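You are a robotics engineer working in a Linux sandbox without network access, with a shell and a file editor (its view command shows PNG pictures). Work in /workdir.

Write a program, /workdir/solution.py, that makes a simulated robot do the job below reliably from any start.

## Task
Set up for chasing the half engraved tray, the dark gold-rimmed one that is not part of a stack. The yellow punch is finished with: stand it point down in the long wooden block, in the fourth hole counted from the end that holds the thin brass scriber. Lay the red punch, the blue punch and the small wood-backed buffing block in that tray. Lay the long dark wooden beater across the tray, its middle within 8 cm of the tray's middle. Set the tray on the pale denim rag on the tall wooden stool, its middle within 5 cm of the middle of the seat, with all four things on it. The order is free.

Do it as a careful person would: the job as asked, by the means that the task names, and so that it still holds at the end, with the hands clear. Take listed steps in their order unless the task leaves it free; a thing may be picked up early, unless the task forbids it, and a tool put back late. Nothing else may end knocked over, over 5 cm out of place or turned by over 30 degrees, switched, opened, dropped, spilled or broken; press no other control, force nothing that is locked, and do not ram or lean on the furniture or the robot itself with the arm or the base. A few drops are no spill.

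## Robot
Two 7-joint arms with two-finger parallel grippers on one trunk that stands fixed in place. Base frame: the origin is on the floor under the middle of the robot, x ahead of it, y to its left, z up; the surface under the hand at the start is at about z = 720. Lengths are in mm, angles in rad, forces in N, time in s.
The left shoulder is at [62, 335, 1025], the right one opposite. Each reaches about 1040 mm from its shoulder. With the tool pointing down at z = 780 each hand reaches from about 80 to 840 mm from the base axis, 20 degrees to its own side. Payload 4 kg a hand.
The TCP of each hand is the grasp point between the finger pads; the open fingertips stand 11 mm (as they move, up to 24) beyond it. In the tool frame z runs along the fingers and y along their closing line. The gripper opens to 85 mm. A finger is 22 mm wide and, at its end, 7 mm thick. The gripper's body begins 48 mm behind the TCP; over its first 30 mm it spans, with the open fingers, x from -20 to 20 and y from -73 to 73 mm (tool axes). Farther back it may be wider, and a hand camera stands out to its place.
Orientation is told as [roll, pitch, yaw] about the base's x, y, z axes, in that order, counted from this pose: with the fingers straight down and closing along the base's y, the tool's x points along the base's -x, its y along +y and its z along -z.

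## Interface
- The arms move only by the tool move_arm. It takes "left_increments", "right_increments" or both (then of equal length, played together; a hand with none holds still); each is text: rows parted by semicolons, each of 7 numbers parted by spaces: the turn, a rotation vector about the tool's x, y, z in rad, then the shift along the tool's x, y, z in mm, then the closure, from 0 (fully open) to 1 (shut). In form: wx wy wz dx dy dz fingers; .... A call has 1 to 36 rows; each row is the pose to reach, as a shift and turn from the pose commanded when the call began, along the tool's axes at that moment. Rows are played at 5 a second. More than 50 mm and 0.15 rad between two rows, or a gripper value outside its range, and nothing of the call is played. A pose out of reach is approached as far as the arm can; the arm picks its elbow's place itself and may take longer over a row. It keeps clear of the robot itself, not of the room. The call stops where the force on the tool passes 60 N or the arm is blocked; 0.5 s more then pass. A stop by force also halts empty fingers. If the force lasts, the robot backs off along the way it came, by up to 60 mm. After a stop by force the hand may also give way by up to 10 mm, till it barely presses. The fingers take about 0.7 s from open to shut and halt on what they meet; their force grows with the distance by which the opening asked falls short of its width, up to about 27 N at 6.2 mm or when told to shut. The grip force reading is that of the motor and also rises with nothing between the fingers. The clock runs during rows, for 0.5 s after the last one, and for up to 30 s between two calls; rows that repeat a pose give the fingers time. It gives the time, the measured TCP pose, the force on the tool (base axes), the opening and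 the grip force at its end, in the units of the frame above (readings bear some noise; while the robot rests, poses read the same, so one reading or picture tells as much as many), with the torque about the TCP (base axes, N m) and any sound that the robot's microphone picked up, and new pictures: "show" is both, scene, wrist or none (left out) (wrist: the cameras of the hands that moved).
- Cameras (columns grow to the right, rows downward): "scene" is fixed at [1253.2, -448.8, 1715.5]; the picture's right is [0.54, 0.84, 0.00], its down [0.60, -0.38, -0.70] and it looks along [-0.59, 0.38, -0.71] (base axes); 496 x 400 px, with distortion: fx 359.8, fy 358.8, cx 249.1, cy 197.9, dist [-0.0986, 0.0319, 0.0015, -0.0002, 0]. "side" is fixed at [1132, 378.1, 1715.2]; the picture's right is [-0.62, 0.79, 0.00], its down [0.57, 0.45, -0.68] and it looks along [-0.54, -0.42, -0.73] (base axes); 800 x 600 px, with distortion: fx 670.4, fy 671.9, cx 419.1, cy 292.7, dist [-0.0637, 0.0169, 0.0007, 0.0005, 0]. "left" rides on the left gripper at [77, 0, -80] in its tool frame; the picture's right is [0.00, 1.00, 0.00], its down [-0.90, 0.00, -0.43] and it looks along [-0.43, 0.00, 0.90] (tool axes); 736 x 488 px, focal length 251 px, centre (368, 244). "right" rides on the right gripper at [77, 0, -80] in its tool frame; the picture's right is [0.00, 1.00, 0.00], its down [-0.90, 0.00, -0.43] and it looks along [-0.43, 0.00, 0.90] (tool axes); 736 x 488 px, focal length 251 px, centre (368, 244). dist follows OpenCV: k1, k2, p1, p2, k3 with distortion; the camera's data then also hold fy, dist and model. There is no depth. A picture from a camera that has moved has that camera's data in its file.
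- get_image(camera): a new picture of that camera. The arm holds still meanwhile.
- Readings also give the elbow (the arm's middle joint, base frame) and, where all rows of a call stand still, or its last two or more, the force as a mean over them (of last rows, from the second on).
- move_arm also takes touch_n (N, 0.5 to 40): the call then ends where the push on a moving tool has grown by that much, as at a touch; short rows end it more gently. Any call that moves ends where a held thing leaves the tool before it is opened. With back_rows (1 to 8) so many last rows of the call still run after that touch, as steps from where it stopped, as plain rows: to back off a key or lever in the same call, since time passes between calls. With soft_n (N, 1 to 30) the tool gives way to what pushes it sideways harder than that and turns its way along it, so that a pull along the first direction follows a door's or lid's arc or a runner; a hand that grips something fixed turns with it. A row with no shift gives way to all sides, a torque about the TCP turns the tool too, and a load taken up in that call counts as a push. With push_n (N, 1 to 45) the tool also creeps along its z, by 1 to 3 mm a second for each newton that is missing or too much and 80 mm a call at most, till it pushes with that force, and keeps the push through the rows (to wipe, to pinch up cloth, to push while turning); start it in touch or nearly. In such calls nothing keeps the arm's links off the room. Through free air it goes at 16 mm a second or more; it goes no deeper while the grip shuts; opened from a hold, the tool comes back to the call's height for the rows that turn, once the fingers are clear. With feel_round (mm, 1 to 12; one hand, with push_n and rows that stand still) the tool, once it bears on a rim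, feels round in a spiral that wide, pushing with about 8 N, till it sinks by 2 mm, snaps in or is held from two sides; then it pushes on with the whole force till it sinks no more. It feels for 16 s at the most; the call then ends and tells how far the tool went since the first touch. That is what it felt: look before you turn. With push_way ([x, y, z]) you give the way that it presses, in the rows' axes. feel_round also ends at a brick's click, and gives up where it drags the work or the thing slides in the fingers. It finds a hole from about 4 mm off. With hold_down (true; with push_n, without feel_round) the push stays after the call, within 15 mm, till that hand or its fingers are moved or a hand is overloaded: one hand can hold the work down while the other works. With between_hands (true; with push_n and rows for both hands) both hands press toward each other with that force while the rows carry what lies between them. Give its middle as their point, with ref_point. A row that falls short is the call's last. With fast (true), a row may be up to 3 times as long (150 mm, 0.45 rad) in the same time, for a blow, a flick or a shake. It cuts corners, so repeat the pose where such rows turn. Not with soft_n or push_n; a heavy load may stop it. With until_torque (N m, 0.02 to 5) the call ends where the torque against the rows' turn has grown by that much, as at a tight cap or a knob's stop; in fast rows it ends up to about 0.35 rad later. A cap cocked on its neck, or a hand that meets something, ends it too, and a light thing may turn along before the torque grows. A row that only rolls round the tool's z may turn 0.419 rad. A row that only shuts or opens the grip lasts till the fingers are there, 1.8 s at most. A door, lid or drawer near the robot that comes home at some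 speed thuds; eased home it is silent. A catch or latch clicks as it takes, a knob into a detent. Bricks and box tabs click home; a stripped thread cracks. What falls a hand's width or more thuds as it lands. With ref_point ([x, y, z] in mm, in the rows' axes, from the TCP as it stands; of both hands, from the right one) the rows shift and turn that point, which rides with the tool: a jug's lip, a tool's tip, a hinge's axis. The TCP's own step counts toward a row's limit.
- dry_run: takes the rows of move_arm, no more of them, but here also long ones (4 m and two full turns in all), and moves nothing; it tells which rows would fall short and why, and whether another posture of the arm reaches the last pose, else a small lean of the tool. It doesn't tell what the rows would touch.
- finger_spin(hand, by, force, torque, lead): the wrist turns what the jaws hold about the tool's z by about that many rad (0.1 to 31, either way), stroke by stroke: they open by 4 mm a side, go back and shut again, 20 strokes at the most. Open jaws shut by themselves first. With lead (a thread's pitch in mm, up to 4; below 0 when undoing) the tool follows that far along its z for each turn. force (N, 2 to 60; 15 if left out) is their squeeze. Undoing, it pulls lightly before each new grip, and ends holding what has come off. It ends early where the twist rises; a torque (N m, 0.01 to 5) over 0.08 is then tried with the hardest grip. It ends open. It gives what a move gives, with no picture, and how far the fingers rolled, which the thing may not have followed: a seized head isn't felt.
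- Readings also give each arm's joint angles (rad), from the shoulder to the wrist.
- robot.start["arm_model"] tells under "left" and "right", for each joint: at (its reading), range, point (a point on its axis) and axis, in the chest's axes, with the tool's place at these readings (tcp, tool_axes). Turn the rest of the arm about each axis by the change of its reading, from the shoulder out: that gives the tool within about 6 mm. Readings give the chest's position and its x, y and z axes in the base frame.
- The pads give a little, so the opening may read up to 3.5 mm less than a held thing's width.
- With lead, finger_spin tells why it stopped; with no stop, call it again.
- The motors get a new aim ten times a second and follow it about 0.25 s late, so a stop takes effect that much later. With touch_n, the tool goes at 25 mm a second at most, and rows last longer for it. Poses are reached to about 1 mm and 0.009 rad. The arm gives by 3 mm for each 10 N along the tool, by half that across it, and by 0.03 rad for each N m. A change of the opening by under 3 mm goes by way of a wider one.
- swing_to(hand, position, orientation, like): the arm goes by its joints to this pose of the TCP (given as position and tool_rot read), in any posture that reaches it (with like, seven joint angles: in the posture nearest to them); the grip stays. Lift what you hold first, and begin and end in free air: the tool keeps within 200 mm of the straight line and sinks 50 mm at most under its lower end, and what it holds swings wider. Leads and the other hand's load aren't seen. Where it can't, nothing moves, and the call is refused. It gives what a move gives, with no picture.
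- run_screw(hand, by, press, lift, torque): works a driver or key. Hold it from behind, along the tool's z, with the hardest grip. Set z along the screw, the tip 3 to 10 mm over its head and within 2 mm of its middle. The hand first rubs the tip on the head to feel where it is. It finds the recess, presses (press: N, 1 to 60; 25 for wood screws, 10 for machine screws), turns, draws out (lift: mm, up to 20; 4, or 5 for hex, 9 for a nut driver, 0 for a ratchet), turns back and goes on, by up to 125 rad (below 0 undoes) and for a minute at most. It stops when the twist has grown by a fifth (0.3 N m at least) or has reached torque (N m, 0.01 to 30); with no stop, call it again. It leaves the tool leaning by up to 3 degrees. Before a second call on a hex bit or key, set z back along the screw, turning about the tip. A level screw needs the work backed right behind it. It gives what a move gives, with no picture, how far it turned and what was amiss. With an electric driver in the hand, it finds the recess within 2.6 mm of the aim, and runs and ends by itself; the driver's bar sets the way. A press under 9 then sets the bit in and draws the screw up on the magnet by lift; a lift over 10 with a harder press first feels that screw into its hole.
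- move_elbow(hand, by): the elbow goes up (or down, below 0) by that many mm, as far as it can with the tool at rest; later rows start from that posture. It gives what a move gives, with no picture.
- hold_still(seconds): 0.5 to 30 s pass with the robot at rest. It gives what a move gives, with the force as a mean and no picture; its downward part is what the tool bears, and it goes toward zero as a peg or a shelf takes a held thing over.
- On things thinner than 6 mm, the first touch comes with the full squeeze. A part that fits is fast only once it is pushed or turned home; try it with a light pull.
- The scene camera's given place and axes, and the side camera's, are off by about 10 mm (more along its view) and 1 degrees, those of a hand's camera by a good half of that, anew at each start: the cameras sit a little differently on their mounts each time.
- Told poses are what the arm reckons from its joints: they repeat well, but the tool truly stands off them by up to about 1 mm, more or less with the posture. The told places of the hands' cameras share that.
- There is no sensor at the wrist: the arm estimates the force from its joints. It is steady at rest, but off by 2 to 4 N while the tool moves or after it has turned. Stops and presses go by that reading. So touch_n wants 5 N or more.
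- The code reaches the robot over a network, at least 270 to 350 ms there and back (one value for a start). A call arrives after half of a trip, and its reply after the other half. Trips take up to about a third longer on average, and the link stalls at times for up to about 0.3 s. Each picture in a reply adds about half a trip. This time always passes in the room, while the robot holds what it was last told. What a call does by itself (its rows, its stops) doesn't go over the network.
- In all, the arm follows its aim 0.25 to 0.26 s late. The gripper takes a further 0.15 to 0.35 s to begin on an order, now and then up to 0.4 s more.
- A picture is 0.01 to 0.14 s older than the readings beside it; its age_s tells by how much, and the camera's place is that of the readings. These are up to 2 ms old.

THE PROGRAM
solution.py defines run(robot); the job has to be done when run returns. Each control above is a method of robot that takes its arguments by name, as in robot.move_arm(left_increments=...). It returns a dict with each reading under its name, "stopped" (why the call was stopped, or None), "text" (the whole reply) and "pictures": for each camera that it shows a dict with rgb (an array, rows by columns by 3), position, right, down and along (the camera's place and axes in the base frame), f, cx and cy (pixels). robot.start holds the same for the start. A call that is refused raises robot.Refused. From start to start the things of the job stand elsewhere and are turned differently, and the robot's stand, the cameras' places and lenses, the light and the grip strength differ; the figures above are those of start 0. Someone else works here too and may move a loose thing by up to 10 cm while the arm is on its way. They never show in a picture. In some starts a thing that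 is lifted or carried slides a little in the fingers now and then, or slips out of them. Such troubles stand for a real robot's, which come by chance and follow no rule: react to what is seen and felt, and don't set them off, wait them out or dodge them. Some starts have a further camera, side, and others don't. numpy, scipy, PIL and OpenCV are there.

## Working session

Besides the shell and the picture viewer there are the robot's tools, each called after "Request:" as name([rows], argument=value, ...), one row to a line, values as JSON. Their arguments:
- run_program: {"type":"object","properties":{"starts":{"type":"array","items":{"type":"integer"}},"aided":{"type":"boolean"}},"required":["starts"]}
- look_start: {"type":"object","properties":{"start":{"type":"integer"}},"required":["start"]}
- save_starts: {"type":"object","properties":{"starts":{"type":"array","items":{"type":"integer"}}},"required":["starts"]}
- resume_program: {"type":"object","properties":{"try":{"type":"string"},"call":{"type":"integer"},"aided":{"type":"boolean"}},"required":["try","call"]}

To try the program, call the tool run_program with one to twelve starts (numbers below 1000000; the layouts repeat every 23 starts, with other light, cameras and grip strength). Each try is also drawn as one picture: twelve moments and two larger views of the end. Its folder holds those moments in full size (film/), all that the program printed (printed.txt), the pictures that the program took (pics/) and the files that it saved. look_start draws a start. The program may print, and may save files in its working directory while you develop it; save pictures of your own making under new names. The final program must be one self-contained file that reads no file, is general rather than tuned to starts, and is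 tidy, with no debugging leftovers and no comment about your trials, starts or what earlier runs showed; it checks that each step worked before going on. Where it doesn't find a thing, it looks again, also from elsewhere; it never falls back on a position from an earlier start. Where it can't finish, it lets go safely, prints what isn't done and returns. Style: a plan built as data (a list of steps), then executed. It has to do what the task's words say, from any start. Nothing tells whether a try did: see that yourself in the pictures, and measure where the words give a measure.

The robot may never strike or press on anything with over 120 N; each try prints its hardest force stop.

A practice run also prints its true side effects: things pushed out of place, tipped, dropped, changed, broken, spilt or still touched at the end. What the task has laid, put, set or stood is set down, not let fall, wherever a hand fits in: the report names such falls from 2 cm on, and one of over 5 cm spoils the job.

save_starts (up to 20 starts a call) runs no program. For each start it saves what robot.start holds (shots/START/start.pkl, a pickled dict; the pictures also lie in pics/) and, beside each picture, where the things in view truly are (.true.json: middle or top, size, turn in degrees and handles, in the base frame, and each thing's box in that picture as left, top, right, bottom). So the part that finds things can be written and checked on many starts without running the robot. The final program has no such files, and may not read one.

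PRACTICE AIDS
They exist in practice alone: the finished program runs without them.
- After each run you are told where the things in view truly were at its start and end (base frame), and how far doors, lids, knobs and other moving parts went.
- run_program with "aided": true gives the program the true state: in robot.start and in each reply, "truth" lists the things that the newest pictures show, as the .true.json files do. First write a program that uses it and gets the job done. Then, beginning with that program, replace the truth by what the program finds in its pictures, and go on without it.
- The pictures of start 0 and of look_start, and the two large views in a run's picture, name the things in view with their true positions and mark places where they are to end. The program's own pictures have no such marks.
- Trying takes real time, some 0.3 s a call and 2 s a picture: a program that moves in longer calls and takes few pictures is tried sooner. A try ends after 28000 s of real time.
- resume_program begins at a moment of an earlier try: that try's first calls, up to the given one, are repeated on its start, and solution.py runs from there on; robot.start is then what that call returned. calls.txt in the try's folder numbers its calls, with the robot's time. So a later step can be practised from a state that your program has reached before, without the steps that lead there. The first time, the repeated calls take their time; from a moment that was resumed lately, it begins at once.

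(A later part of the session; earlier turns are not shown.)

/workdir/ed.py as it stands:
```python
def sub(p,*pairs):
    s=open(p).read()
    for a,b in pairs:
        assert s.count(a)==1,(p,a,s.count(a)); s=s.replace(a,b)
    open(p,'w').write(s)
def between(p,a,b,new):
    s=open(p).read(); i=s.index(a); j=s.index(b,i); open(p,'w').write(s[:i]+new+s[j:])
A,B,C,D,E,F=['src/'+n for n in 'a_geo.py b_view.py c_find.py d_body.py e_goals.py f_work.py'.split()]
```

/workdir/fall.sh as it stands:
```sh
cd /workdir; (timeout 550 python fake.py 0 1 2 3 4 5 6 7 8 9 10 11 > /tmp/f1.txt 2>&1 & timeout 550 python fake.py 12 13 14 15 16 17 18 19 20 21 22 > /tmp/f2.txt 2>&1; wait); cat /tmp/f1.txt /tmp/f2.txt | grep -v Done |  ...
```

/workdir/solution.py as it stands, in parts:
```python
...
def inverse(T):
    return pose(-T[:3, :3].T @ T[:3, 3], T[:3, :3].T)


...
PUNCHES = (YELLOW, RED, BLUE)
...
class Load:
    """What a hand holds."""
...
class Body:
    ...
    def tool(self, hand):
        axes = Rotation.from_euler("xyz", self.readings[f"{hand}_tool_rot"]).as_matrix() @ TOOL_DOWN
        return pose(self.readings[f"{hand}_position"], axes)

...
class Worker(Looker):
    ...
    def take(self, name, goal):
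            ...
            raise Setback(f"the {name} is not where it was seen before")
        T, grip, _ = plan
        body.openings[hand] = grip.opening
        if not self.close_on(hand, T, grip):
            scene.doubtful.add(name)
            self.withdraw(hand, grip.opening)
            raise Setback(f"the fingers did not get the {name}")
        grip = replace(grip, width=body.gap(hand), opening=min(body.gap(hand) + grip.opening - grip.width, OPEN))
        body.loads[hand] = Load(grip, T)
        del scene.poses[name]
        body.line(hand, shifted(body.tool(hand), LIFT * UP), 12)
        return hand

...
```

Request:
resume_program(try="030_start303", call=29, aided=true)

```text
start 303: the program ran to its end; ended at 164 s after 28 calls; force stops 0; side effects: none; picture: runs/031_start303/film.png
truly, at the start (base frame, mm): yellow dot punch middle [502.0, -50.0, 737.0], turned -90.0 degrees; third hole from the left in the punch block top [530.0, 270.0, 728.0], turned -90.0 degrees; red scale punch middle [342.0, 170.0, 726.0], turned 0.0 degrees; half engraved tray middle [530.0, -50.0, 741.0], turned -90.0 degrees; blue ring punch middle [530.0, 310.0, 776.0], turned -90.0 degrees; felt buffing block middle [336.0, 229.0, 737.0], turned -4.0 degrees; wooden beater middle [546.0, -425.0, 735.0], turned 15.0 degrees; seat of the work stool top [945.0, 182.0, 1076.0], turned -90.0 degrees
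truly, at the end (base frame, mm): yellow dot punch middle [502.0, -50.0, 737.0], turned -90.0 degrees; third hole from the left in the punch block top [530.0, 270.0, 728.0], turned -90.0 degrees; red scale punch middle [342.0, 170.0, 726.0], turned 0.0 degrees; half engraved tray middle [530.0, -50.0, 741.0], turned -90.0 degrees; blue ring punch middle [523.0, -141.0, 737.0], turned -96.0 degrees; felt buffing block middle [336.0, 229.0, 737.0], turned -4.0 degrees; wooden beater middle [546.0, -425.0, 735.0], turned 15.0 degrees; seat of the work stool top [945.0, 182.0, 1076.0], turned -90.0 degrees; knotted plastic bag middle [384.0, 545.0, 740.0]; plain tray middle [672.0, 587.0, 952.0], turned 36.0 degrees; plain tray middle [675.0, 594.0, 963.0], turned -72.0 degrees; plain tray middle [677.0, 600.0, 974.0], turned -162.0 degrees; plain tray middle [670.0, 585.0, 941.0], turned -90.0 degrees; plain tray middle [667.0, 583.0, 930.0], turned 36.0 degrees; green star punch middle [352.0, -570.0, 726.0], turned -90.0 degrees; plain tray middle [667.0, 580.0, 918.0], turned 72.0 degrees
Setback: the blue punch is not where it was seen before.
Done.
```

```bash
cd /workdir; python ev.py 031_start303; python mkres.py 030_start304 345
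```

```text
== 031_start303
yellow punch set() set()
Traceback (most recent call last):
  File "/workdir/ev.py", line 8, in <module>
    if l.startswith('STEP'): name=l[5:11]; out.append('\n#%s %s:'%(n,name[:3]))
                                                                   ^
NameError: name 'n' is not defined
```

Request:
resume_program(try="030_start304", call=345, aided=true)

```text
start 304: the program ran to its end; ended at 978 s after 37 calls; force stops 0; side effects: ring punch was dropped, not set down; beater was dropped, not set down; buff block was dropped, not set down; scale punch was dropped, not set down; dot punch was dropped, not set down; red scale punch was let fall 8 cm into its place; picture: runs/032_start304/film.png
truly, at the start (base frame, mm): yellow dot punch middle [452.0, -100.0, 737.0], turned -90.0 degrees; third hole from the left in the punch block top [480.0, 220.0, 728.0], turned -90.0 degrees; red scale punch middle [292.0, 120.0, 726.0], turned 0.0 degrees; half engraved tray middle [480.0, -100.0, 741.0], turned -90.0 degrees; blue ring punch middle [480.0, 260.0, 776.0], turned -90.0 degrees; felt buffing block middle [277.0, 221.0, 737.0], turned -13.0 degrees; wooden beater middle [546.0, -524.0, 735.0], turned 0.0 degrees; seat of the work stool top [895.0, 132.0, 1076.0], turned -90.0 degrees
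truly, at the end (base frame, mm): yellow dot punch middle [475.0, 224.0, 776.0], turned 36.0 degrees; third hole from the left in the punch block top [478.0, 221.0, 728.0], turned -89.0 degrees; red scale punch middle [885.0, 79.0, 1093.0], turned -106.0 degrees; half engraved tray middle [898.0, 120.0, 1096.0], turned -94.0 degrees; blue ring punch middle [873.0, 35.0, 1093.0], turned 73.0 degrees; felt buffing block middle [918.0, 189.0, 1103.0], turned -16.0 degrees; wooden beater middle [906.0, 118.0, 1137.0], turned 172.0 degrees; seat of the work stool top [895.0, 132.0, 1076.0], turned -90.0 degrees; plain tray middle [627.0, 550.0, 974.0], turned -162.0 degrees; plain tray middle [625.0, 544.0, 963.0], turned -72.0 degrees; plain tray middle [622.0, 537.0, 952.0], turned 36.0 degrees; plain tray middle [620.0, 535.0, 941.0], turned -90.0 degrees; plain tray middle [617.0, 533.0, 930.0], turned 36.0 degrees; plain tray middle [617.0, 530.0, 918.0], turned 72.0 degrees; plain tray middle [616.0, 531.0, 907.0], turned 144.0 degrees; plain tray middle [616.0, 529.0, 896.0], turned 72.0 degrees
Setback: the beater did not come to rest where it should.
Done.
```

```bash
cd /workdir; cat src/[a-f]_*.py > solution.py; cut -c1-200 runs/032_start304/log.txt | grep -v 'spot \(red\|blue\|buff\)' | head -80; cut -c1-160 runs/031_start303/log.txt | grep -v spot | head -50
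```

```text
SURVEY seat [ 886.4  126.1 1071. ] [187.8 114.7] stacks [array([ 613.4,  518.7, 1009. ])] tools 2 mounts [array([ 0.6, -3.9, -6.9,  2.4, -6.6,  3.3]), array([-2.8, -4.4, 28.2, -7.2,  0.8,  3.5])]
STEP beater cpu=1
  #1 move t=888 l n=22 p=[ 812.7  147.7 1252.6] F=[ 1.6 -1.1 -0.7] gap=64.8 gf=0 q=0.22 0.59 -0.02 0.73 -0.01 0.95 0.02 left joints allow a turn about the tool's z of: [3.316, -3.316]
  TRAVEL qdiff 0.02
  #2 pic left yel[475. 224. 776.]/36.0/5 red[ 882.   81. 1093.]/-106.0/90 hal[ 894.  122. 1096.]/-94.0/0 blu[ 870.   37. 1092.]/73.0/90 fel[ 915.  191. 1103.]/-16.0/0 woo[ 855.  133. 1127.]/164.0/90
    spot beater ok 0.83 [ 858.4  132.4 1123.6] 165 err=[ 3.4 -0.6 -3.4] yaw 1
  #3 move t=891 l n=5 p=[ 811.7  144.7 1169.2] F=[ 2.  -0.6 -0.9] gap=64.8 gf=0 q=0.21 0.56 -0.04 1.06 -0.01 0.64 0.04 left joints allow a turn about the tool's z of: [3.491, -3.665]
  #4 move t=894 l n=11 touch p=[ 842.2  135.9 1147.5] F=[ 1.1 -0.8  1.1] gap=64.8 gf=0 q=0.22 0.65 -0.03 0.95 -0.01 0.67 0.03 left joints allow a turn about the tool's z of: [3.491, -3.491] | stopped 
  #5 move t=896 l n=1 p=[ 841.8  136.6 1147.7] F=[ 1.3 -0.8  0.6] gap=30.1 gf=30 q=0.22 0.65 -0.03 0.96 -0.01 0.66 0.03 left joints allow a turn about the tool's z of: [3.491, -3.491]
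  CLOSE beater True tool-grasp [-8.5  2.  12.1] z [ 73.8 -20.1 -64.4]
  #6 move t=898 l n=6 p=[ 841.5  136.  1217.9] F=[ 0.2  0.1 -3.2] gap=30.1 gf=31 q=0.22 0.67 -0.02 0.71 -0.01 0.89 0.03 left joints allow a turn about the tool's z of: [3.316, -3.316]
  #7 move t=900 l n=3 p=[ 877.5  127.9 1197.5] F=[ 0.3 -0.9 -3.5] gap=30.1 gf=31 q=0.32 0.77 0.10 0.60 0.07 0.88 -0.18 left joints allow a turn about the tool's z of: [3.491, -3.142]
  TRAVEL qdiff 0.00
  #8 pic left yel[475. 224. 776.]/36.0/5 red[ 882.   81. 1093.]/-106.0/90 hal[ 894.  122. 1096.]/-94.0/0 blu[ 869.   37. 1093.]/73.0/90 fel[ 914.  191. 1103.]/-16.0/0 woo[ 893.  127. 1174.]/173.0/90
    spot tray ok 0.42 [ 886.4  126.1 1092. ] 0 err=[-7.6  4.1 -4. ] yaw 0
  AIM [ 886.4  126.1 1128. ] -7
  #9 move t=904 l n=10 touch p=[ 878.1  127.5 1160.8] F=[-0.4  0.5 -1.1] gap=30.1 gf=31 q=0.34 0.74 0.12 0.78 0.09 0.71 -0.20 left joints allow a turn about the tool's z of: [3.491, -3.142] | stopped 
  LOWER 21.1
  #10 move t=906 l n=3 touch p=[ 877.2  127.  1161.1] F=[-0.6  0.4 -0.9] gap=30.1 gf=30 q=0.33 0.74 0.11 0.78 0.08 0.72 -0.20 left joints allow a turn about the tool's z of: [3.491, -3.142] | stopped 
  LOWER 21.4
  #11 move t=908 l n=7 p=[ 878.   127.5 1209.7] F=[ 0.   0.1 -4.9] gap=30.1 gf=30 q=0.32 0.78 0.10 0.54 0.07 0.93 -0.17 left joints allow a turn about the tool's z of: [3.316, -2.967]
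SETBACK the beater did not come to rest where it should
  #12 move t=911 l n=3 p=[ 850.1  133.6 1246.3] F=[-0.6  0.6 -4.1] gap=30.1 gf=31 q=0.23 0.73 -0.01 0.49 -0.01 1.04 0.03 left joints allow a turn about the tool's z of: [3.142, -3.142]
  TRAVEL qdiff 0.02
  AIM [ 858.4  132.4 1123.6] -15
  #13 move t=916 l n=21 touch p=[ 850.7  133.9 1154.3] F=[-0.5  0.1 -1.3] gap=30.1 gf=31 q=0.22 0.67 -0.02 0.90 -0.01 0.69 0.03 left joints allow a turn about the tool's z of: [3.491, -3.491] | stoppe
  LOWER 18.7
  #14 move t=918 l n=3 touch p=[ 850.6  135.1 1153.1] F=[ 0.4  0.2 -2. ] gap=30.1 gf=31 q=0.22 0.67 -0.02 0.92 -0.01 0.67 0.03 left joints allow a turn about the tool's z of: [3.491, -3.491] | stopped
  LOWER 17.5
  #15 move t=920 l n=7 p=[ 851.5  134.7 1202.3] F=[ 0.8 -0.6 -5.2] gap=30.1 gf=30 q=0.23 0.69 -0.02 0.73 -0.01 0.85 0.02 left joints allow a turn about the tool's z of: [3.316, -3.316]
  #16 move t=926 l n=24 p=[ 470.6  -90.8 1149.2] F=[-0.3  0.2 -5.1] gap=30.1 gf=30 q=0.58 0.12 -0.24 1.78 0.15 0.34 -0.14 left joints allow a turn about the tool's z of: [4.014, -4.014]
  #17 move t=930 l n=11 p=[472.3 -90.  855.8] F=[-0.5 -1.  -1.1] gap=0.0 gf=25 q=1.02 0.70 0.30 2.22 0.17 -0.68 -0.28 left joints allow a turn about the tool's z of: [5.411, -5.585] | heard: thud | st
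STEP beater cpu=3
  #18 move t=933 l n=5 p=[ 455.7  -73.2 1009.2] F=[-1.2 -1.  -0.8] gap=84.7 gf=0 q=0.60 0.38 -0.27 1.63 0.17 0.71 -0.13 left joints allow a turn about the tool's z of: [3.84, -3.84]
  TRAVEL qdiff 0.20
  #19 pic left yel[475. 224. 776.]/36.0/5 red[ 885.   79. 1093.]/-106.0/90 hal[ 897.  120. 1096.]/-94.0/0 blu[ 873.   35. 1093.]/73.0/90 fel[ 918.  189. 1103.]/-16.0/0 woo[478. -99. 743.]/134.0/90
    spot beater ok 1.09 [477.4 -99.  743.5] 135 err=[-0.6 -0.   0.5] yaw 1
    spot beater ok 1.09 [477.4 -99.  743.5] 135 err=[-0.6 -0.   0.5] yaw 1
  #20 move t=938 l n=4 p=[441.3 -61.8 882.2] F=[ 0.4  0.3 -1.4] gap=47.9 gf=0 q=0.93 0.57 0.18 2.33 0.12 -0.66 -0.16 left joints allow a turn about the tool's z of: [5.236, -5.236]
  TRAVEL qdiff 0.16
  #21 pic left yel[475. 224. 776.]/36.0/5 red[ 885.   79. 1093.]/-106.0/90 hal[ 897.  120. 1096.]/-94.0/0 blu[ 873.   35. 1093.]/73.0/90 fel[ 918.  189. 1103.]/-16.0/0 woo[478. -99. 743.]/134.0/90
    spot beater ok 1.18 [471.3 -91.7 743.5] 135 err=[-6.7  7.3  0.5] yaw 1
  #22 move t=942 l n=5 p=[435.  -55.2 796.6] F=[-0.7  0.2 -0.1] gap=47.9 gf=0 q=0.92 0.86 0.16 2.37 0.06 -0.99 -0.15 left joints allow a turn about the tool's z of: [5.061, -5.236]
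  #23 move t=946 l n=11 touch p=[463.9 -84.6 765.3] F=[ 0.  -0.4 -1.3] gap=47.9 gf=0 q=0.92 0.95 0.16 2.22 0.06 -0.94 -0.17 left joints allow a turn about the tool's z of: [4.887, -5.236]
  #24 move t=947 l n=1 p=[464.3 -83.8 765.6] F=[-0.2  0.3 -0.5] gap=30.1 gf=31 q=0.92 0.95 0.16 2.22 0.07 -0.93 -0.17 left joints allow a turn about the tool's z of: [4.887, -5.236]
  CLOSE beater True tool-grasp [0.3 0.4 0.6] z [ 55.3 -55.9 -61.8]
  #25 move t=949 l n=6 p=[464.1 -84.2 835.4] F=[ 0.9 -0.4 -5.8] gap=30.1 gf=31 q=0.91 0.74 0.16 2.24 0.10 -0.73 -0.16 left joints allow a turn about the tool's z of: [5.236, -5.411]
  #26 move t=955 l n=24 p=[ 650.7   13.2 1217.7] F=[-0.4 -0.5 -3.9] gap=30.1 gf=31 q=0.43 0.27 -0.08 1.37 0.07 0.59 -0.06 left joints allow a turn about the tool's z of: [3.665, -3.665]
  #27 move t=958 l n=13 p=[ 875.8  127.1 1217.7] F=[ 0.4 -0.3 -4.7] gap=30.1 gf=31 q=0.32 0.78 0.09 0.52 0.08 0.95 -0.18 left joints allow a turn about the tool's z of: [3.316, -2.967]
  TRAVEL qdiff 0.01
  #28 pic left yel[475. 224. 776.]/36.0/5 red[ 885.   79. 1093.]/-106.0/90 hal[ 897.  120. 1096.]/-94.0/0 blu[ 873.   35. 1093.]/73.0/90 fel[ 918.  189. 1103.]/-16.0/0 woo[ 895.  126. 1193.]/173.0/90
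    spot tray ok 0.44 [ 896.4  119.5 1092. ] 0 err=[-0.6 -0.5 -4. ] yaw 0
  #29 move t=961 l n=1 p=[ 885.2  121.6 1219.2] F=[-0.8 -0.3 -4. ] gap=30.1 gf=30 q=0.31 0.84 0.08 0.39 0.07 1.02 -0.16 left joints allow a turn about the tool's z of: [3.316, -2.967]
  TRAVEL qdiff 0.01
  #30 pic left yel[475. 224. 776.]/36.0/5 red[ 885.   79. 1093.]/-106.0/90 hal[ 897.  120. 1096.]/-94.0/0 blu[ 873.   35. 1093.]/73.0/90 fel[ 918.  189. 1103.]/-16.0/0 woo[ 905.  119. 1193.]/173.0/90
    spot tray ok 0.40 [ 896.4  119.5 1092. ] 0 err=[-0.6 -0.5 -4. ] yaw 0
  AIM [ 896.4  119.5 1136.5] -7
  #31 move t=964 l n=11 touch p=[ 886.2  120.7 1165.6] F=[ 1.1 -0.9 -3.4] gap=30.1 gf=31 q=0.32 0.79 0.08 0.67 0.08 0.79 -0.18 left joints allow a turn about the tool's z of: [3.491, -3.142]
  #32 move t=966 l n=12 touch p=[ 886.1  120.6 1162.5] F=[-0.5  1.2 -1.3] gap=30.1 gf=31 q=0.32 0.78 0.09 0.70 0.09 0.76 -0.18 left joints allow a turn about the tool's z of: [3.491, -3.142] | stopped
  LOWER 4.5
  #33 move t=968 l n=1 p=[ 886.1  120.6 1162.2] F=[-0.1  0.8  0.1] gap=48.3 gf=0 q=0.32 0.79 0.09 0.69 0.09 0.78 -0.20 left joints allow a turn about the tool's z of: [3.491, -3.142]
  #34 move t=970 l n=6 p=[ 845.2  125.7 1194.3] F=[ 0.3  0.2 -0.3] gap=48.3 gf=0 q=0.35 0.66 0.10 0.82 0.10 0.77 -0.21 left joints allow a turn about the tool's z of: [3.491, -3.142]
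  #35 move t=972 l n=5 p=[ 725.2  163.7 1349.5] F=[0.2 1.  0.5] gap=85.0 gf=0 q=0.22 0.29 -0.02 1.00 -0.00 0.83 0.01 left joints allow a turn about the tool's z of: [3.316, -3.316]
  TRAVEL qdiff 0.00
  #36 pic left yel[475. 224. 776.]/36.0/5 red[ 885.   79. 1093.]/-106.0/90 hal[ 898.  120. 1096.]/-94.0/0 blu[ 873.   35. 1093.]/73.0/90 fel[ 918.  189. 1103.]/-16.0/0 woo[ 906.  118. 1137.]/172.0/90
    spot beater ok 0.99 [ 900.7  119.3 1136.2] 172 err=[-5.3  1.3 -0.8] yaw -0
  #37 move t=978 l n=14 p=[ 351.6  431.3 1098.8] F=[-0.9 -0.2  0.4] gap=85.0 gf=0 q=-0.12 -0.02 0.22 1.71 0.00 1.45 0.34 left joints allow a turn about the tool's z of: [2.618, -3.316]
  TRAVEL qdiff 0.01
END cpu=9
SURVEY seat [ 936.4  172.  1075. ] [196.4 113.9] stacks [array([ 667.9,  589.3, 1002. ])] tools 2 mounts [array([ 1.6,  1.5, -6.3, -4.3,  1.6,  2.3]), array([-1
STEP blue punch cpu=1
  #1 move t=91 l n=23 p=[609.6 349.9 883. ] F=[-0.9 -0.6 -1.8] gap=22.7 gf=0 q=-0.16 0.88 -0.29 1.08 0.22 1.41 1.50 left joints allow a turn about the tool's z 
  TRAVEL qdiff 0.01
  #2 pic left yel[502. -50. 737.]/-90.0/90 red[342. 170. 726.]/0.0/90 hal[530. -50. 741.]/-90.0/0 blu[596. 350. 726.]/179.0/90 fel[336. 229. 737.]/-4.0/0 woo[ 5
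SETBACK the blue punch is not where it was seen before
STEP blue punch cpu=3
  #3 move t=97 l n=7 p=[595.9 352.1 808.7] F=[-1.3 -0.5 -0.4] gap=0.0 gf=28 q=-0.20 0.81 -0.27 1.48 0.26 0.89 1.41 left joints allow a turn about the tool's z o
  TRAVEL qdiff 0.00
  #4 move t=100 l n=9 touch p=[596.4 352.5 765. ] F=[-2.7 -0.9  2.6] gap=0.0 gf=28 q=-0.19 0.88 -0.25 1.51 0.28 0.79 1.40 left joints allow a turn about the too
  #5 move t=102 l n=9 touch p=[596.6 352.8 756.3] F=[ 1.2 -0.9 -0.7] gap=0.0 gf=28 q=-0.19 0.89 -0.25 1.51 0.28 0.77 1.39 left joints allow a turn about the too
  LOWER -0.4
  #6 move t=105 l n=8 p=[598.7 311.2 756.1] F=[ 0.3 -2.1  4.4] gap=0.0 gf=26 q=-0.11 0.89 -0.24 1.51 0.28 0.76 1.31 left joints allow a turn about the tool's z 
  #7 move t=106 l n=1 p=[598.7 311.2 756.1] F=[ 0.5 -2.4  4.5] gap=0.0 gf=24 q=-0.11 0.89 -0.25 1.51 0.28 0.76 1.32 left joints allow a turn about the tool's z 
  #8 move t=109 l n=10 p=[597.2 312.3 888.3] F=[ 1.   0.1 -2.3] gap=0.0 gf=28 q=-0.14 0.70 -0.30 1.41 0.22 1.06 1.36 left joints allow a turn about the tool's z
  #9 move t=113 l n=15 p=[562.9 314.5 920.6] F=[ 0.6 -1.5 -3.3] gap=85.1 gf=0 q=0.07 0.35 0.07 1.98 -0.11 0.37 0.12 left joints allow a turn about the tool's z 
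  TRAVEL qdiff 0.01
  #10 pic left yel[502. -50. 737.]/-90.0/90 red[342. 170. 726.]/0.0/90 hal[530. -50. 741.]/-90.0/0 blu[599. 310. 726.]/180.0/90 fel[336. 229. 737.]/-4.0/0 woo[ 
STEP blue punch cpu=5
  #11 move t=120 l n=19 p=[612.6 310.  883.7] F=[ 2.5 -1.1 -0.2] gap=23.5 gf=0 q=-0.08 0.88 -0.27 1.06 0.20 1.42 1.44 left joints allow a turn about the tool's 
  TRAVEL qdiff 0.01
  #12 pic left yel[502. -50. 737.]/-90.0/90 red[342. 170. 726.]/0.0/90 hal[530. -50. 741.]/-90.0/0 blu[599. 310. 726.]/180.0/90 fel[336. 229. 737.]/-4.0/0 woo[ 
  #13 move t=123 l n=5 p=[613.2 311.  799.5] F=[ 3.2 -0.3 -2.8] gap=23.5 gf=0 q=-0.09 0.98 -0.26 1.16 0.22 1.22 1.43 left joints allow a turn about the tool's z
  #14 move t=126 l n=9 touch p=[602.5 312.6 757.3] F=[0.2 0.  2.3] gap=23.5 gf=0 q=-0.08 1.01 -0.23 1.23 0.21 1.11 1.43 left joints allow a turn about the tool'
  #15 move t=129 l n=10 touch p=[603.7 313.1 746.4] F=[-0.8  1.6  1.3] gap=23.5 gf=0 q=-0.08 1.03 -0.23 1.23 0.22 1.09 1.43 left joints allow a turn about the t
  LOWER -1.7
  #16 move t=130 l n=1 p=[602.9 312.7 747.4] F=[-0.6  0.  -1.1] gap=23.5 gf=0 q=-0.08 1.03 -0.23 1.22 0.22 1.10 1.43 left joints allow a turn about the tool's z
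  #17 move t=132 l n=1 p=[603.2 312.9 747.9] F=[-0.1 -0.1 -0.9] gap=13.2 gf=34 q=-0.08 1.03 -0.23 1.22 0.22 1.10 1.43 left joints allow a turn about the tool's 
  CLOSE blue punch True tool-grasp [ 0.5  0.3 -0.2] z [-19.3   0.7 -98.1]
  #18 move t=134 l n=6 p=[602.5 313.5 817.9] F=[ 0.7  0.4 -4.2] gap=13.2 gf=35 q=-0.09 0.93 -0.25 1.19 0.20 1.24 1.44 left joints allow a turn about the tool's 
  #19 move t=140 l n=24 p=[ 453.6 -134.6  938.7] F=[-0.8  1.  -2.5] gap=12.9 gf=34 q=0.79 0.70 -0.01 1.20 -0.16 1.11 -0.64 left joints allow a turn about the to
  #20 move t=142 l n=4 p=[ 523.5 -134.3  869.3] F=[-0.7 -1.7 -3.8] gap=12.9 gf=35 q=0.70 0.90 -0.01 1.05 -0.17 1.09 -0.56 left joints allow a turn about the too
  TRAVEL qdiff 0.01
  #21 pic left yel[502. -50. 737.]/-90.0/90 red[342. 170. 726.]/0.0/90 hal[530. -50. 741.]/-90.0/0 blu[ 525. -139.  848.]/-95.0/90 fel[336. 229. 737.]/-4.0/0 wo
  AIM [ 520.4 -139.3  737.5] 175
  #22 move t=148 l n=21 touch p=[ 520.8 -136.2  767.2] F=[0.1 0.8 0.8] gap=12.9 gf=35 q=0.70 1.02 -0.02 1.14 -0.18 0.88 -0.52 left joints allow a turn about the
  #23 move t=151 l n=13 touch p=[ 521.3 -135.9  758.9] F=[-0.3  1.8  0.6] gap=12.9 gf=35 q=0.70 1.03 -0.02 1.14 -0.17 0.87 -0.52 left joints allow a turn about 
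  LOWER -0.2
  #24 move t=153 l n=1 p=[ 520.9 -135.6  759.1] F=[-0.6  0.3 -0.8] gap=22.7 gf=0 q=0.70 1.03 -0.02 1.15 -0.17 0.86 -0.52 left joints allow a turn about the tool
  #25 move t=156 l n=10 p=[ 521.1 -125.4  895.2] F=[-0.9  0.8 -1.1] gap=22.7 gf=0 q=0.70 0.85 -0.01 1.06 -0.16 1.13 -0.55 left joints allow a turn about the too
  #26 move t=158 l n=8 p=[ 496.8 -115.8  931.4] F=[-0.2  1.8 -1.2] gap=85.1 gf=0 q=0.72 0.57 -0.11 1.56 0.10 0.57 -0.07 left joints allow a turn about the tool'
  TRAVEL qdiff 0.01
  #27 pic left yel[502. -50. 737.]/-90.0/90 red[342. 170. 726.]/0.0/90 hal[530. -50. 741.]/-90.0/0 blu[ 523. -141.  737.]/-96.0/90 fel[336. 229. 737.]/-4.0/0 wo
  #28 move t=164 l n=15 p=[ 349.7  429.7 1103.1] F=[ 0.9  1.6 -0.5] gap=85.1 gf=0 q=0.06 -0.03 0.38 1.70 0.01 1.46 0.32 left joints allow a turn about the tool'
  TRAVEL qdiff 0.02
END cpu=10
```

View /workdir/runs/032_start304/film.png

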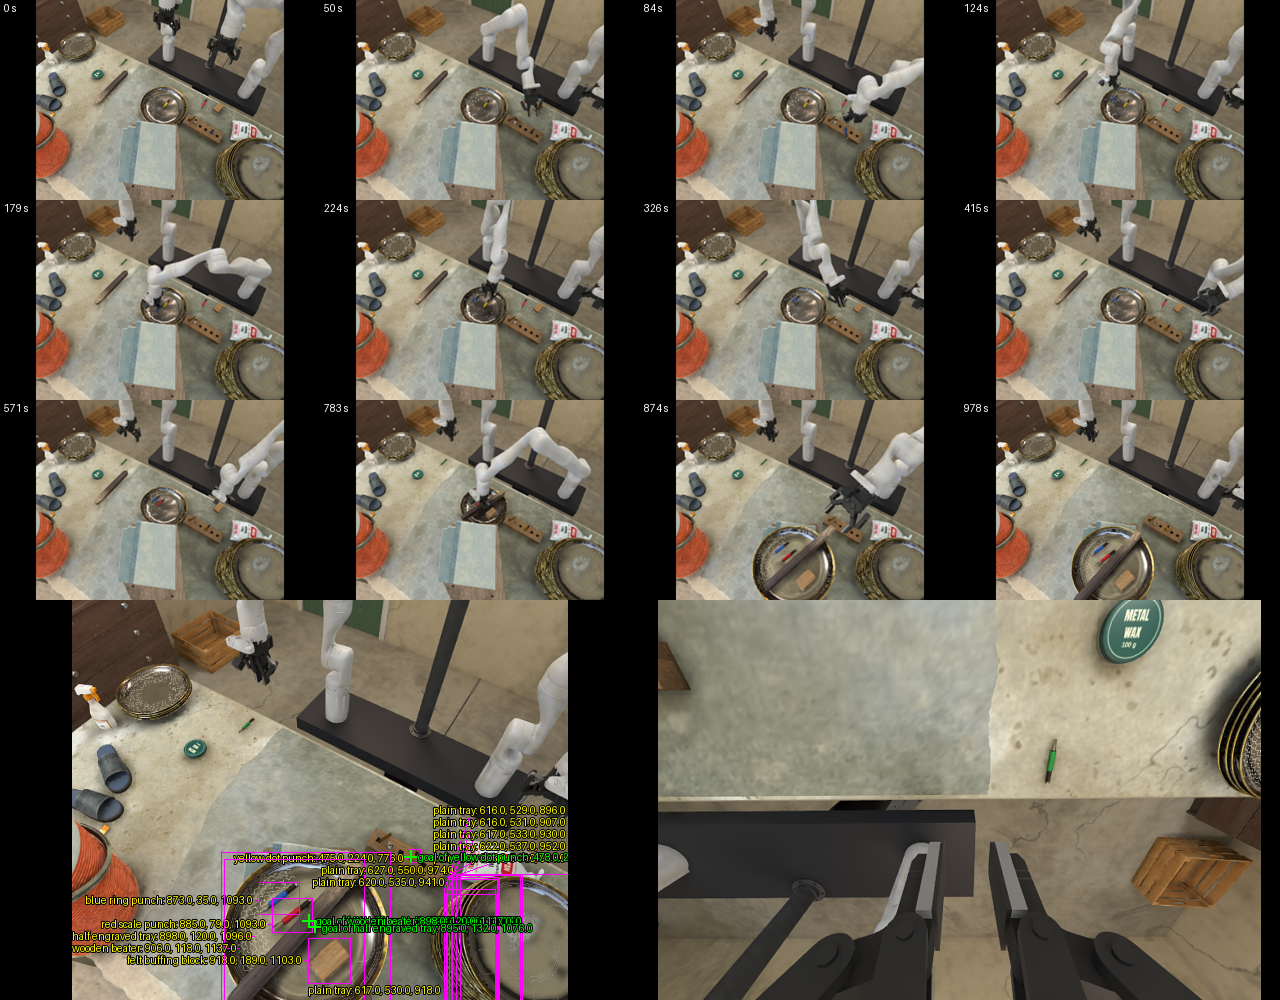

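```bash
cd /workdir; cat > e11.py <<'E'
from ed import *
sub(F,('''        body.loads[hand] = Load(grip, T)
''','''        if name not in PUNCHES:     # the fingers may have been stopped a little short
            grip = replace(grip, tool=inverse(T) @ body.tool(hand))
        body.loads[hand] = Load(grip, T)
'''))
E
python e11.py; awk 'length>120' src/*.py; sh fall.sh; cat src/[a-f]_*.py > solution.py; python -m pyflakes solution.py
```

```text
1 0 t=288 cpu=17 blue r 37/l64 >169 sw sw yell r -0/l18 >20 red  l 0/l0 >-11 buff l 85/l0 >-11 beat r 177/l0 >-11 [4s d=0 side110/sk10/sw12/in side-90/sk-30/sw12/out]
1 1 t=281 cpu=17 blue r 11/l64 >-0 yell r 0/l18 >20 sw red  l 0/l0 >-0 buff l -124/l0 >-0 beat r -12/l0 >-0 [3s d=-10 side110/sk10/sw24/in side-94/sk-30/sw6/out]
1 Setback: a move was refused: long row.
1 2 t=293 cpu=13 blue r 40/l64 >-12 yell r -0/l18 >20 LIMIT LIMIT REFUSED sw sw sw red  l -0/l0 >-12 buff l 123/l15 >168 beat r 6/l0 >-12 [2s d=0 side118/sk-10/sw12/out side-94/sk-30/sw0/out]
1 3 t=289 cpu=27 blue r 39/l64 >175 sw yell r -0/l18 >35 LIMIT sw sw sw red  l -0/l0 >-5 buff l -140/l0 >-5 beat r -165/l0 >-5 [3s d=0 side110/sk10/sw12/in side-94/sk-30/sw12/out]
1 4 t=283 cpu=24 blue r 39/l64 >175 sw sw yell r -0/l18 >35 LIMIT sw sw sw red  l 90/l11 >85 buff l -4/l0 >-5 beat r 15/l0 >-5 [2s d=0 side110/sk10/sw12/in side-94/sk-30/sw12/out]
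1 Setback: a move was refused: long row.
1 5 t=293 cpu=13 blue r 40/l64 >-12 yell r -0/l18 >20 LIMIT LIMIT REFUSED sw sw sw red  l -0/l0 >-12 buff l 167/l15 >168 beat r 0/l0 >-12 [2s d=0 side118/sk-10/sw12/out side-94/sk-30/sw0/out]
1 6 t=294 cpu=16 blue r 42/l64 >-6 yell r -0/l18 >20 sw red  l -0/l0 >-6 buff l 177/l15 >-96 beat r 68/l20 >-6 [2s d=0 side118/sk-10/sw12/out side-90/sk-30/sw6/out]
1 7 t=310 cpu=16 blue r 42/l64 >-6 yell r -0/l18 >20 sw red  l -0/l0 >-6 buff l 130/l0 >-6 beat r -155/l0 >-6 [2s d=0 side118/sk-10/sw12/out side-90/sk-30/sw6/out]
1 Setback: a move was refused: long row.
1 8 t=298 cpu=13 blue r 40/l64 >-12 sw yell r -0/l18 >20 LIMIT LIMIT REFUSED sw sw sw red  l -0/l0 >-12 buff l 101/l15 >168 beat r -42/l0 >-12 [3s d=0 side118/sk-10/sw12/out side-94/sk-30/sw0/out]
1 9 t=305 cpu=23 blue r 44/l72 >-0 yell r -0/l18 >35 sw sw sw red  l -0/l0 >0 buff l -170/l15 >-180 beat r 145/l0 >0 [2s d=0 side118/sk-10/sw18/out side-94/sk-20/sw12/out]
1 10 t=289 cpu=16 blue r 11/l64 >-0 yell r 0/l18 >20 sw red  l 0/l0 >0 buff l 155/l0 >0 beat r 7/l0 >0 [3s d=-10 side110/sk10/sw24/in side-94/sk-30/sw6/out]
1 11 t=287 cpu=18 blue r 42/l64 >-6 yell r -0/l18 >20 sw red  l -0/l0 >-6 buff l -55/l0 >-6 beat r 15/l0 >-6 [2s d=0 side118/sk-10/sw12/out side-90/sk-30/sw6/out] sw
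1 12 t=283 cpu=17 blue r 37/l64 >169 sw sw yell r -0/l18 >20 sw red  l 0/l0 >-11 buff l -146/l0 >-11 beat r -42/l0 >-11 [4s d=0 side110/sk10/sw12/in side-90/sk-30/sw12/out]
1 13 t=314 cpu=24 blue r 44/l72 >-0 yell r -0/l18 >35 sw sw sw red  l -0/l0 >0 buff l 124/l0 >0 beat r -154/l0 >0 [2s d=0 side118/sk-10/sw18/out side-94/sk-20/sw12/out]
1 14 t=281 cpu=15 blue r 37/l64 >169 sw sw yell r -0/l18 >20 red  l 0/l0 >-11 buff l -125/l0 >-11 beat r -2/l0 >-11 sw [3s d=0 side110/sk10/sw12/in side-90/sk-30/sw12/out]
1 15 t=294 cpu=18 blue r 42/l64 >-6 yell r -0/l18 >20 sw red  l -0/l0 >-6 buff l -121/l15 >174 beat r -67/l0 >-6 [2s d=0 side118/sk-10/sw12/out side-90/sk-30/sw6/out] sw
1 16 t=294 cpu=24 blue r 39/l64 >175 sw yell r -0/l18 >35 LIMIT sw sw sw red  l 0/l0 >-5 buff l 132/l0 >-5 beat r -173/l0 >-5 [2s d=0 side110/sk10/sw12/in side-94/sk-30/sw12/out]
1 17 t=286 cpu=16 blue r 11/l64 >-0 yell r -0/l18 >20 sw red  l -0/l0 >0 buff l -43/l0 >-0 beat r 29/l0 >-0 [3s d=-10 side110/sk10/sw24/in side-94/sk-30/sw6/out]
1 18 t=284 cpu=16 blue r 11/l64 >-0 yell r -0/l18 >20 sw red  l -0/l0 >0 buff l 59/l0 >0 beat r 161/l0 >0 [3s d=-10 side110/sk10/sw24/in side-94/sk-30/sw6/out]
1 19 t=281 cpu=15 blue r 37/l64 >169 sw yell r -0/l18 >20 red  l -0/l0 >-11 buff l -140/l0 >-11 beat r -11/l0 >-11 sw [3s d=0 side110/sk10/sw12/in side-90/sk-30/sw12/out]
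1 20 t=312 cpu=24 blue r 44/l72 >-0 yell r -0/l18 >35 sw sw sw red  l 180/l15 >0 buff l -164/l0 >-0 beat r -158/l0 >0 [2s d=0 side118/sk-10/sw18/out side-94/sk-20/sw12/out]
1 21 t=281 cpu=14 blue r 37/l64 >169 sw yell r -0/l18 >20 red  l 0/l0 >-11 buff l 8/l0 >-11 beat r 164/l0 >169 [3s d=0 side110/sk10/sw12/in side-90/sk-30/sw12/out] sw
1 22 t=291 cpu=25 blue r 39/l64 >175 sw sw yell r -0/l18 >35 LIMIT sw sw sw red  l 0/l0 >-5 buff l 59/l0 >-5 beat r -154/l0 >-5 [3s d=0 side110/sk10/sw12/in side-94/sk-30/sw12/out]
python3.13: No module named pyflakes
```

Request:
run_program(starts=[401,402,403,405,407,409])

```text
start 401: the program ran to its end; ended at 500 s after 167 calls; force stops 0; side effects: none; picture: runs/033_start401/film.png
truly, at the start (base frame, mm): yellow dot punch middle [502.0, 0.0, 737.0], turned -90.0 degrees; third hole from the left in the punch block top [530.0, 320.0, 728.0], turned -90.0 degrees; red scale punch middle [342.0, 220.0, 726.0], turned 0.0 degrees; half engraved tray middle [530.0, 0.0, 741.0], turned -90.0 degrees; blue ring punch middle [530.0, 360.0, 776.0], turned -90.0 degrees; felt buffing block middle [402.0, 323.0, 737.0], turned 155.0 degrees; wooden beater middle [436.0, -389.0, 735.0], turned 7.0 degrees; seat of the work stool top [945.0, 232.0, 1076.0], turned -90.0 degrees
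truly, at the end (base frame, mm): yellow dot punch middle [526.0, 317.0, 776.0], turned 125.0 degrees; third hole from the left in the punch block top [528.0, 319.0, 728.0], turned -90.0 degrees; red scale punch middle [934.0, 183.0, 1092.0], turned -1.0 degrees; half engraved tray middle [931.0, 223.0, 1096.0], turned -91.0 degrees; blue ring punch middle [931.0, 137.0, 1093.0], turned 141.0 degrees; felt buffing block middle [933.0, 295.0, 1103.0], turned -1.0 degrees; wooden beater middle [930.0, 225.0, 1130.0], turned -1.0 degrees; seat of the work stool top [945.0, 232.0, 1076.0], turned -90.0 degrees; green star punch middle [352.0, -520.0, 726.0], turned -90.0 degrees; knotted plastic bag middle [384.0, 595.0, 740.0]; white line punch middle [525.0, 239.0, 776.0], turned -90.0 degrees; brass scriber middle [529.0, 210.0, 786.0], turned -89.0 degrees; plain tray middle [672.0, 637.0, 952.0], turned 36.0 degrees; plain tray middle [670.0, 635.0, 941.0], turned -90.0 degrees; plain tray middle [675.0, 644.0, 963.0], turned -72.0 degrees; plain tray middle [677.0, 650.0, 974.0], turned -162.0 degrees
Setback: the blue punch is no longer in the right hand.
Setback: the blue punch is not where it was seen before.
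Done.

start 402: the program ran to its end; ended at 460 s after 147 calls; force stops 0; side effects: none; picture: runs/033_start402/film.png
truly, at the start (base frame, mm): yellow dot punch middle [452.0, -50.0, 737.0], turned -90.0 degrees; third hole from the left in the punch block top [480.0, 270.0, 728.0], turned -90.0 degrees; red scale punch middle [292.0, 170.0, 726.0], turned 0.0 degrees; half engraved tray middle [480.0, -50.0, 741.0], turned -90.0 degrees; blue ring punch middle [480.0, 310.0, 776.0], turned -90.0 degrees; felt buffing block middle [364.0, 232.0, 737.0], turned -55.0 degrees; wooden beater middle [715.0, -360.0, 735.0], turned 15.0 degrees; seat of the work stool top [895.0, 182.0, 1076.0], turned -90.0 degrees
truly, at the end (base frame, mm): yellow dot punch middle [477.0, 266.0, 776.0], turned 126.0 degrees; third hole from the left in the punch block top [479.0, 269.0, 728.0], turned -90.0 degrees; red scale punch middle [886.0, 127.0, 1092.0], turned -6.0 degrees; half engraved tray middle [888.0, 175.0, 1096.0], turned -90.0 degrees; blue ring punch middle [883.0, 86.0, 1093.0], turned 85.0 degrees; felt buffing block middle [900.0, 244.0, 1103.0], turned 174.0 degrees; wooden beater middle [896.0, 175.0, 1130.0], turned -6.0 degrees; seat of the work stool top [895.0, 182.0, 1076.0], turned -90.0 degrees; plain tray middle [622.0, 587.0, 952.0], turned 36.0 degrees; plain tray middle [625.0, 594.0, 963.0], turned -72.0 degrees; plain tray middle [627.0, 600.0, 974.0], turned -162.0 degrees; plain tray middle [620.0, 585.0, 941.0], turned -90.0 degrees; plain tray middle [617.0, 583.0, 930.0], turned 36.0 degrees; plain tray middle [617.0, 580.0, 918.0], turned 72.0 degrees; plain tray middle [616.0, 581.0, 907.0], turned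 144.0 degrees; knotted plastic bag middle [334.0, 545.0, 740.0]
Setback: the buffing block is no longer in the left hand.
Done.

start 403: the program ran to its end; ended at 444 s after 149 calls; force stops 0; side effects: none; picture: runs/033_start403/film.png
truly, at the start (base frame, mm): yellow dot punch middle [502.0, -100.0, 737.0], turned -90.0 degrees; third hole from the left in the punch block top [530.0, 220.0, 728.0], turned -90.0 degrees; red scale punch middle [342.0, 120.0, 726.0], turned 0.0 degrees; half engraved tray middle [530.0, -100.0, 741.0], turned -90.0 degrees; blue ring punch middle [530.0, 260.0, 776.0], turned -90.0 degrees; felt buffing block middle [346.0, 225.0, 737.0], turned -146.0 degrees; wooden beater middle [401.0, -430.0, 735.0], turned -42.0 degrees; seat of the work stool top [945.0, 132.0, 1076.0], turned -90.0 degrees
truly, at the end (base frame, mm): yellow dot punch middle [525.0, 218.0, 776.0], turned 110.0 degrees; third hole from the left in the punch block top [527.0, 220.0, 728.0], turned -89.0 degrees; red scale punch middle [929.0, 78.0, 1092.0], turned -11.0 degrees; half engraved tray middle [937.0, 124.0, 1096.0], turned -90.0 degrees; blue ring punch middle [920.0, 37.0, 1093.0], turned 79.0 degrees; felt buffing block middle [949.0, 196.0, 1103.0], turned 170.0 degrees; wooden beater middle [931.0, 126.0, 1130.0], turned -10.0 degrees; seat of the work stool top [945.0, 132.0, 1076.0], turned -90.0 degrees; knotted plastic bag middle [384.0, 495.0, 740.0]; plain tray middle [672.0, 537.0, 952.0], turned 36.0 degrees; plain tray middle [677.0, 550.0, 974.0], turned -162.0 degrees; plain tray middle [675.0, 544.0, 963.0], turned -72.0 degrees; plain tray middle [670.0, 535.0, 941.0], turned -90.0 degrees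; plain tray middle [667.0, 533.0, 930.0], turned 36.0 degrees; plain tray middle [667.0, 530.0, 918.0], turned 72.0 degrees; plain tray middle [666.0, 531.0, 907.0], turned 144.0 degrees
Setback: the fingers did not get the red punch.
Done.

start 405: the program ran to its end; ended at 439 s after 154 calls; force stops 0; side effects: none; picture: runs/033_start405/film.png
truly, at the start (base frame, mm): yellow dot punch middle [502.0, -100.0, 737.0], turned -90.0 degrees; third hole from the left in the punch block top [530.0, 220.0, 728.0], turned -90.0 degrees; red scale punch middle [342.0, 120.0, 726.0], turned 0.0 degrees; half engraved tray middle [530.0, -100.0, 741.0], turned -90.0 degrees; blue ring punch middle [530.0, 260.0, 776.0], turned -90.0 degrees; felt buffing block middle [347.0, 225.0, 737.0], turned -125.0 degrees; wooden beater middle [613.0, -334.0, 735.0], turned -2.0 degrees; seat of the work stool top [945.0, 132.0, 1076.0], turned -90.0 degrees
truly, at the end (base frame, mm): yellow dot punch middle [526.0, 217.0, 776.0], turned 111.0 degrees; third hole from the left in the punch block top [528.0, 219.0, 728.0], turned -90.0 degrees; red scale punch middle [933.0, 76.0, 1092.0], turned -12.0 degrees; half engraved tray middle [942.0, 124.0, 1096.0], turned -91.0 degrees; blue ring punch middle [923.0, 36.0, 1093.0], turned 78.0 degrees; felt buffing block middle [956.0, 195.0, 1103.0], turned 169.0 degrees; wooden beater middle [943.0, 126.0, 1130.0], turned -11.0 degrees; seat of the work stool top [945.0, 132.0, 1076.0], turned -90.0 degrees; knotted plastic bag middle [384.0, 495.0, 740.0]; plain tray middle [672.0, 537.0, 952.0], turned 36.0 degrees; plain tray middle [677.0, 550.0, 974.0], turned -162.0 degrees; plain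 tray middle [675.0, 544.0, 963.0], turned -72.0 degrees; plain tray middle [670.0, 535.0, 941.0], turned -90.0 degrees; plain tray middle [667.0, 533.0, 930.0], turned 36.0 degrees; plain tray middle [667.0, 530.0, 918.0], turned 72.0 degrees; plain tray middle [666.0, 531.0, 907.0], turned 144.0 degrees
Setback: the blue punch is no longer in the right hand.
Setback: a hand was stopped on its way: stopped in row 3 (right hand): the held thing left the tool; the commanded pose is now the measured one.
Setback: the buffing block is no longer in the left hand.
Done.

start 407: the program ran to its end; ended at 392 s after 134 calls; force stops 0; side effects: none; picture: runs/033_start407/film.png
truly, at the start (base frame, mm): yellow dot punch middle [502.0, -50.0, 737.0], turned -90.0 degrees; third hole from the left in the punch block top [530.0, 270.0, 728.0], turned -90.0 degrees; red scale punch middle [342.0, 170.0, 726.0], turned 0.0 degrees; half engraved tray middle [530.0, -50.0, 741.0], turned -90.0 degrees; blue ring punch middle [530.0, 310.0, 776.0], turned -90.0 degrees; felt buffing block middle [333.0, 307.0, 737.0], turned 132.0 degrees; wooden beater middle [525.0, -429.0, 735.0], turned -173.0 degrees; seat of the work stool top [945.0, 182.0, 1076.0], turned -90.0 degrees
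truly, at the end (base frame, mm): yellow dot punch middle [524.0, 266.0, 776.0], turned 110.0 degrees; third hole from the left in the punch block top [526.0, 268.0, 728.0], turned -89.0 degrees; red scale punch middle [931.0, 122.0, 1092.0], turned -6.0 degrees; half engraved tray middle [936.0, 170.0, 1096.0], turned -90.0 degrees; blue ring punch middle [924.0, 82.0, 1093.0], turned -96.0 degrees; felt buffing block middle [941.0, 242.0, 1103.0], turned -6.0 degrees; wooden beater middle [941.0, 171.0, 1130.0], turned 174.0 degrees; seat of the work stool top [945.0, 182.0, 1076.0], turned -90.0 degrees; knotted plastic bag middle [384.0, 545.0, 740.0]; plain tray middle [672.0, 587.0, 952.0], turned 36.0 degrees; plain tray middle [675.0, 594.0, 963.0], turned -72.0 degrees; plain tray middle [677.0, 600.0, 974.0], turned -162.0 degrees; plain tray middle [670.0, 585.0, 941.0], turned -90.0 degrees; plain tray middle [667.0, 583.0, 930.0], turned 36.0 degrees; green star punch middle [352.0, -570.0, 726.0], turned -90.0 degrees; plain tray middle [667.0, 580.0, 918.0], turned 72.0 degrees
Done.

start 409: the program ran to its end; ended at 401 s after 135 calls; force stops 0; side effects: none; picture: runs/033_start409/film.png
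truly, at the start (base frame, mm): yellow dot punch middle [502.0, 0.0, 737.0], turned -90.0 degrees; third hole from the left in the punch block top [530.0, 320.0, 728.0], turned -90.0 degrees; red scale punch middle [342.0, 220.0, 726.0], turned 0.0 degrees; half engraved tray middle [530.0, 0.0, 741.0], turned -90.0 degrees; blue ring punch middle [530.0, 360.0, 776.0], turned -90.0 degrees; felt buffing block middle [320.0, 370.0, 737.0], turned 59.0 degrees; wooden beater middle [681.0, -450.0, 735.0], turned 161.0 degrees; seat of the work stool top [945.0, 232.0, 1076.0], turned -90.0 degrees
truly, at the end (base frame, mm): yellow dot punch middle [526.0, 317.0, 776.0], turned 124.0 degrees; third hole from the left in the punch block top [528.0, 319.0, 728.0], turned -90.0 degrees; red scale punch middle [934.0, 172.0, 1092.0], turned -1.0 degrees; half engraved tray middle [934.0, 213.0, 1096.0], turned -91.0 degrees; blue ring punch middle [933.0, 125.0, 1093.0], turned 89.0 degrees; felt buffing block middle [934.0, 285.0, 1103.0], turned 0.0 degrees; wooden beater middle [932.0, 217.0, 1130.0], turned -1.0 degrees; seat of the work stool top [945.0, 232.0, 1076.0], turned -90.0 degrees; green star punch middle [352.0, -520.0, 726.0], turned -90.0 degrees; knotted plastic bag middle [384.0, 595.0, 740.0]; white line punch middle [526.0, 239.0, 776.0], turned -90.0 degrees; brass scriber middle [529.0, 210.0, 786.0], turned -89.0 degrees; plain tray middle [672.0, 637.0, 952.0], turned 36.0 degrees; plain tray middle [670.0, 635.0, 941.0], turned -90.0 degrees; plain tray middle [675.0, 644.0, 963.0], turned -72.0 degrees; plain tray middle [677.0, 650.0, 974.0], turned -162.0 degrees
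Done.
```

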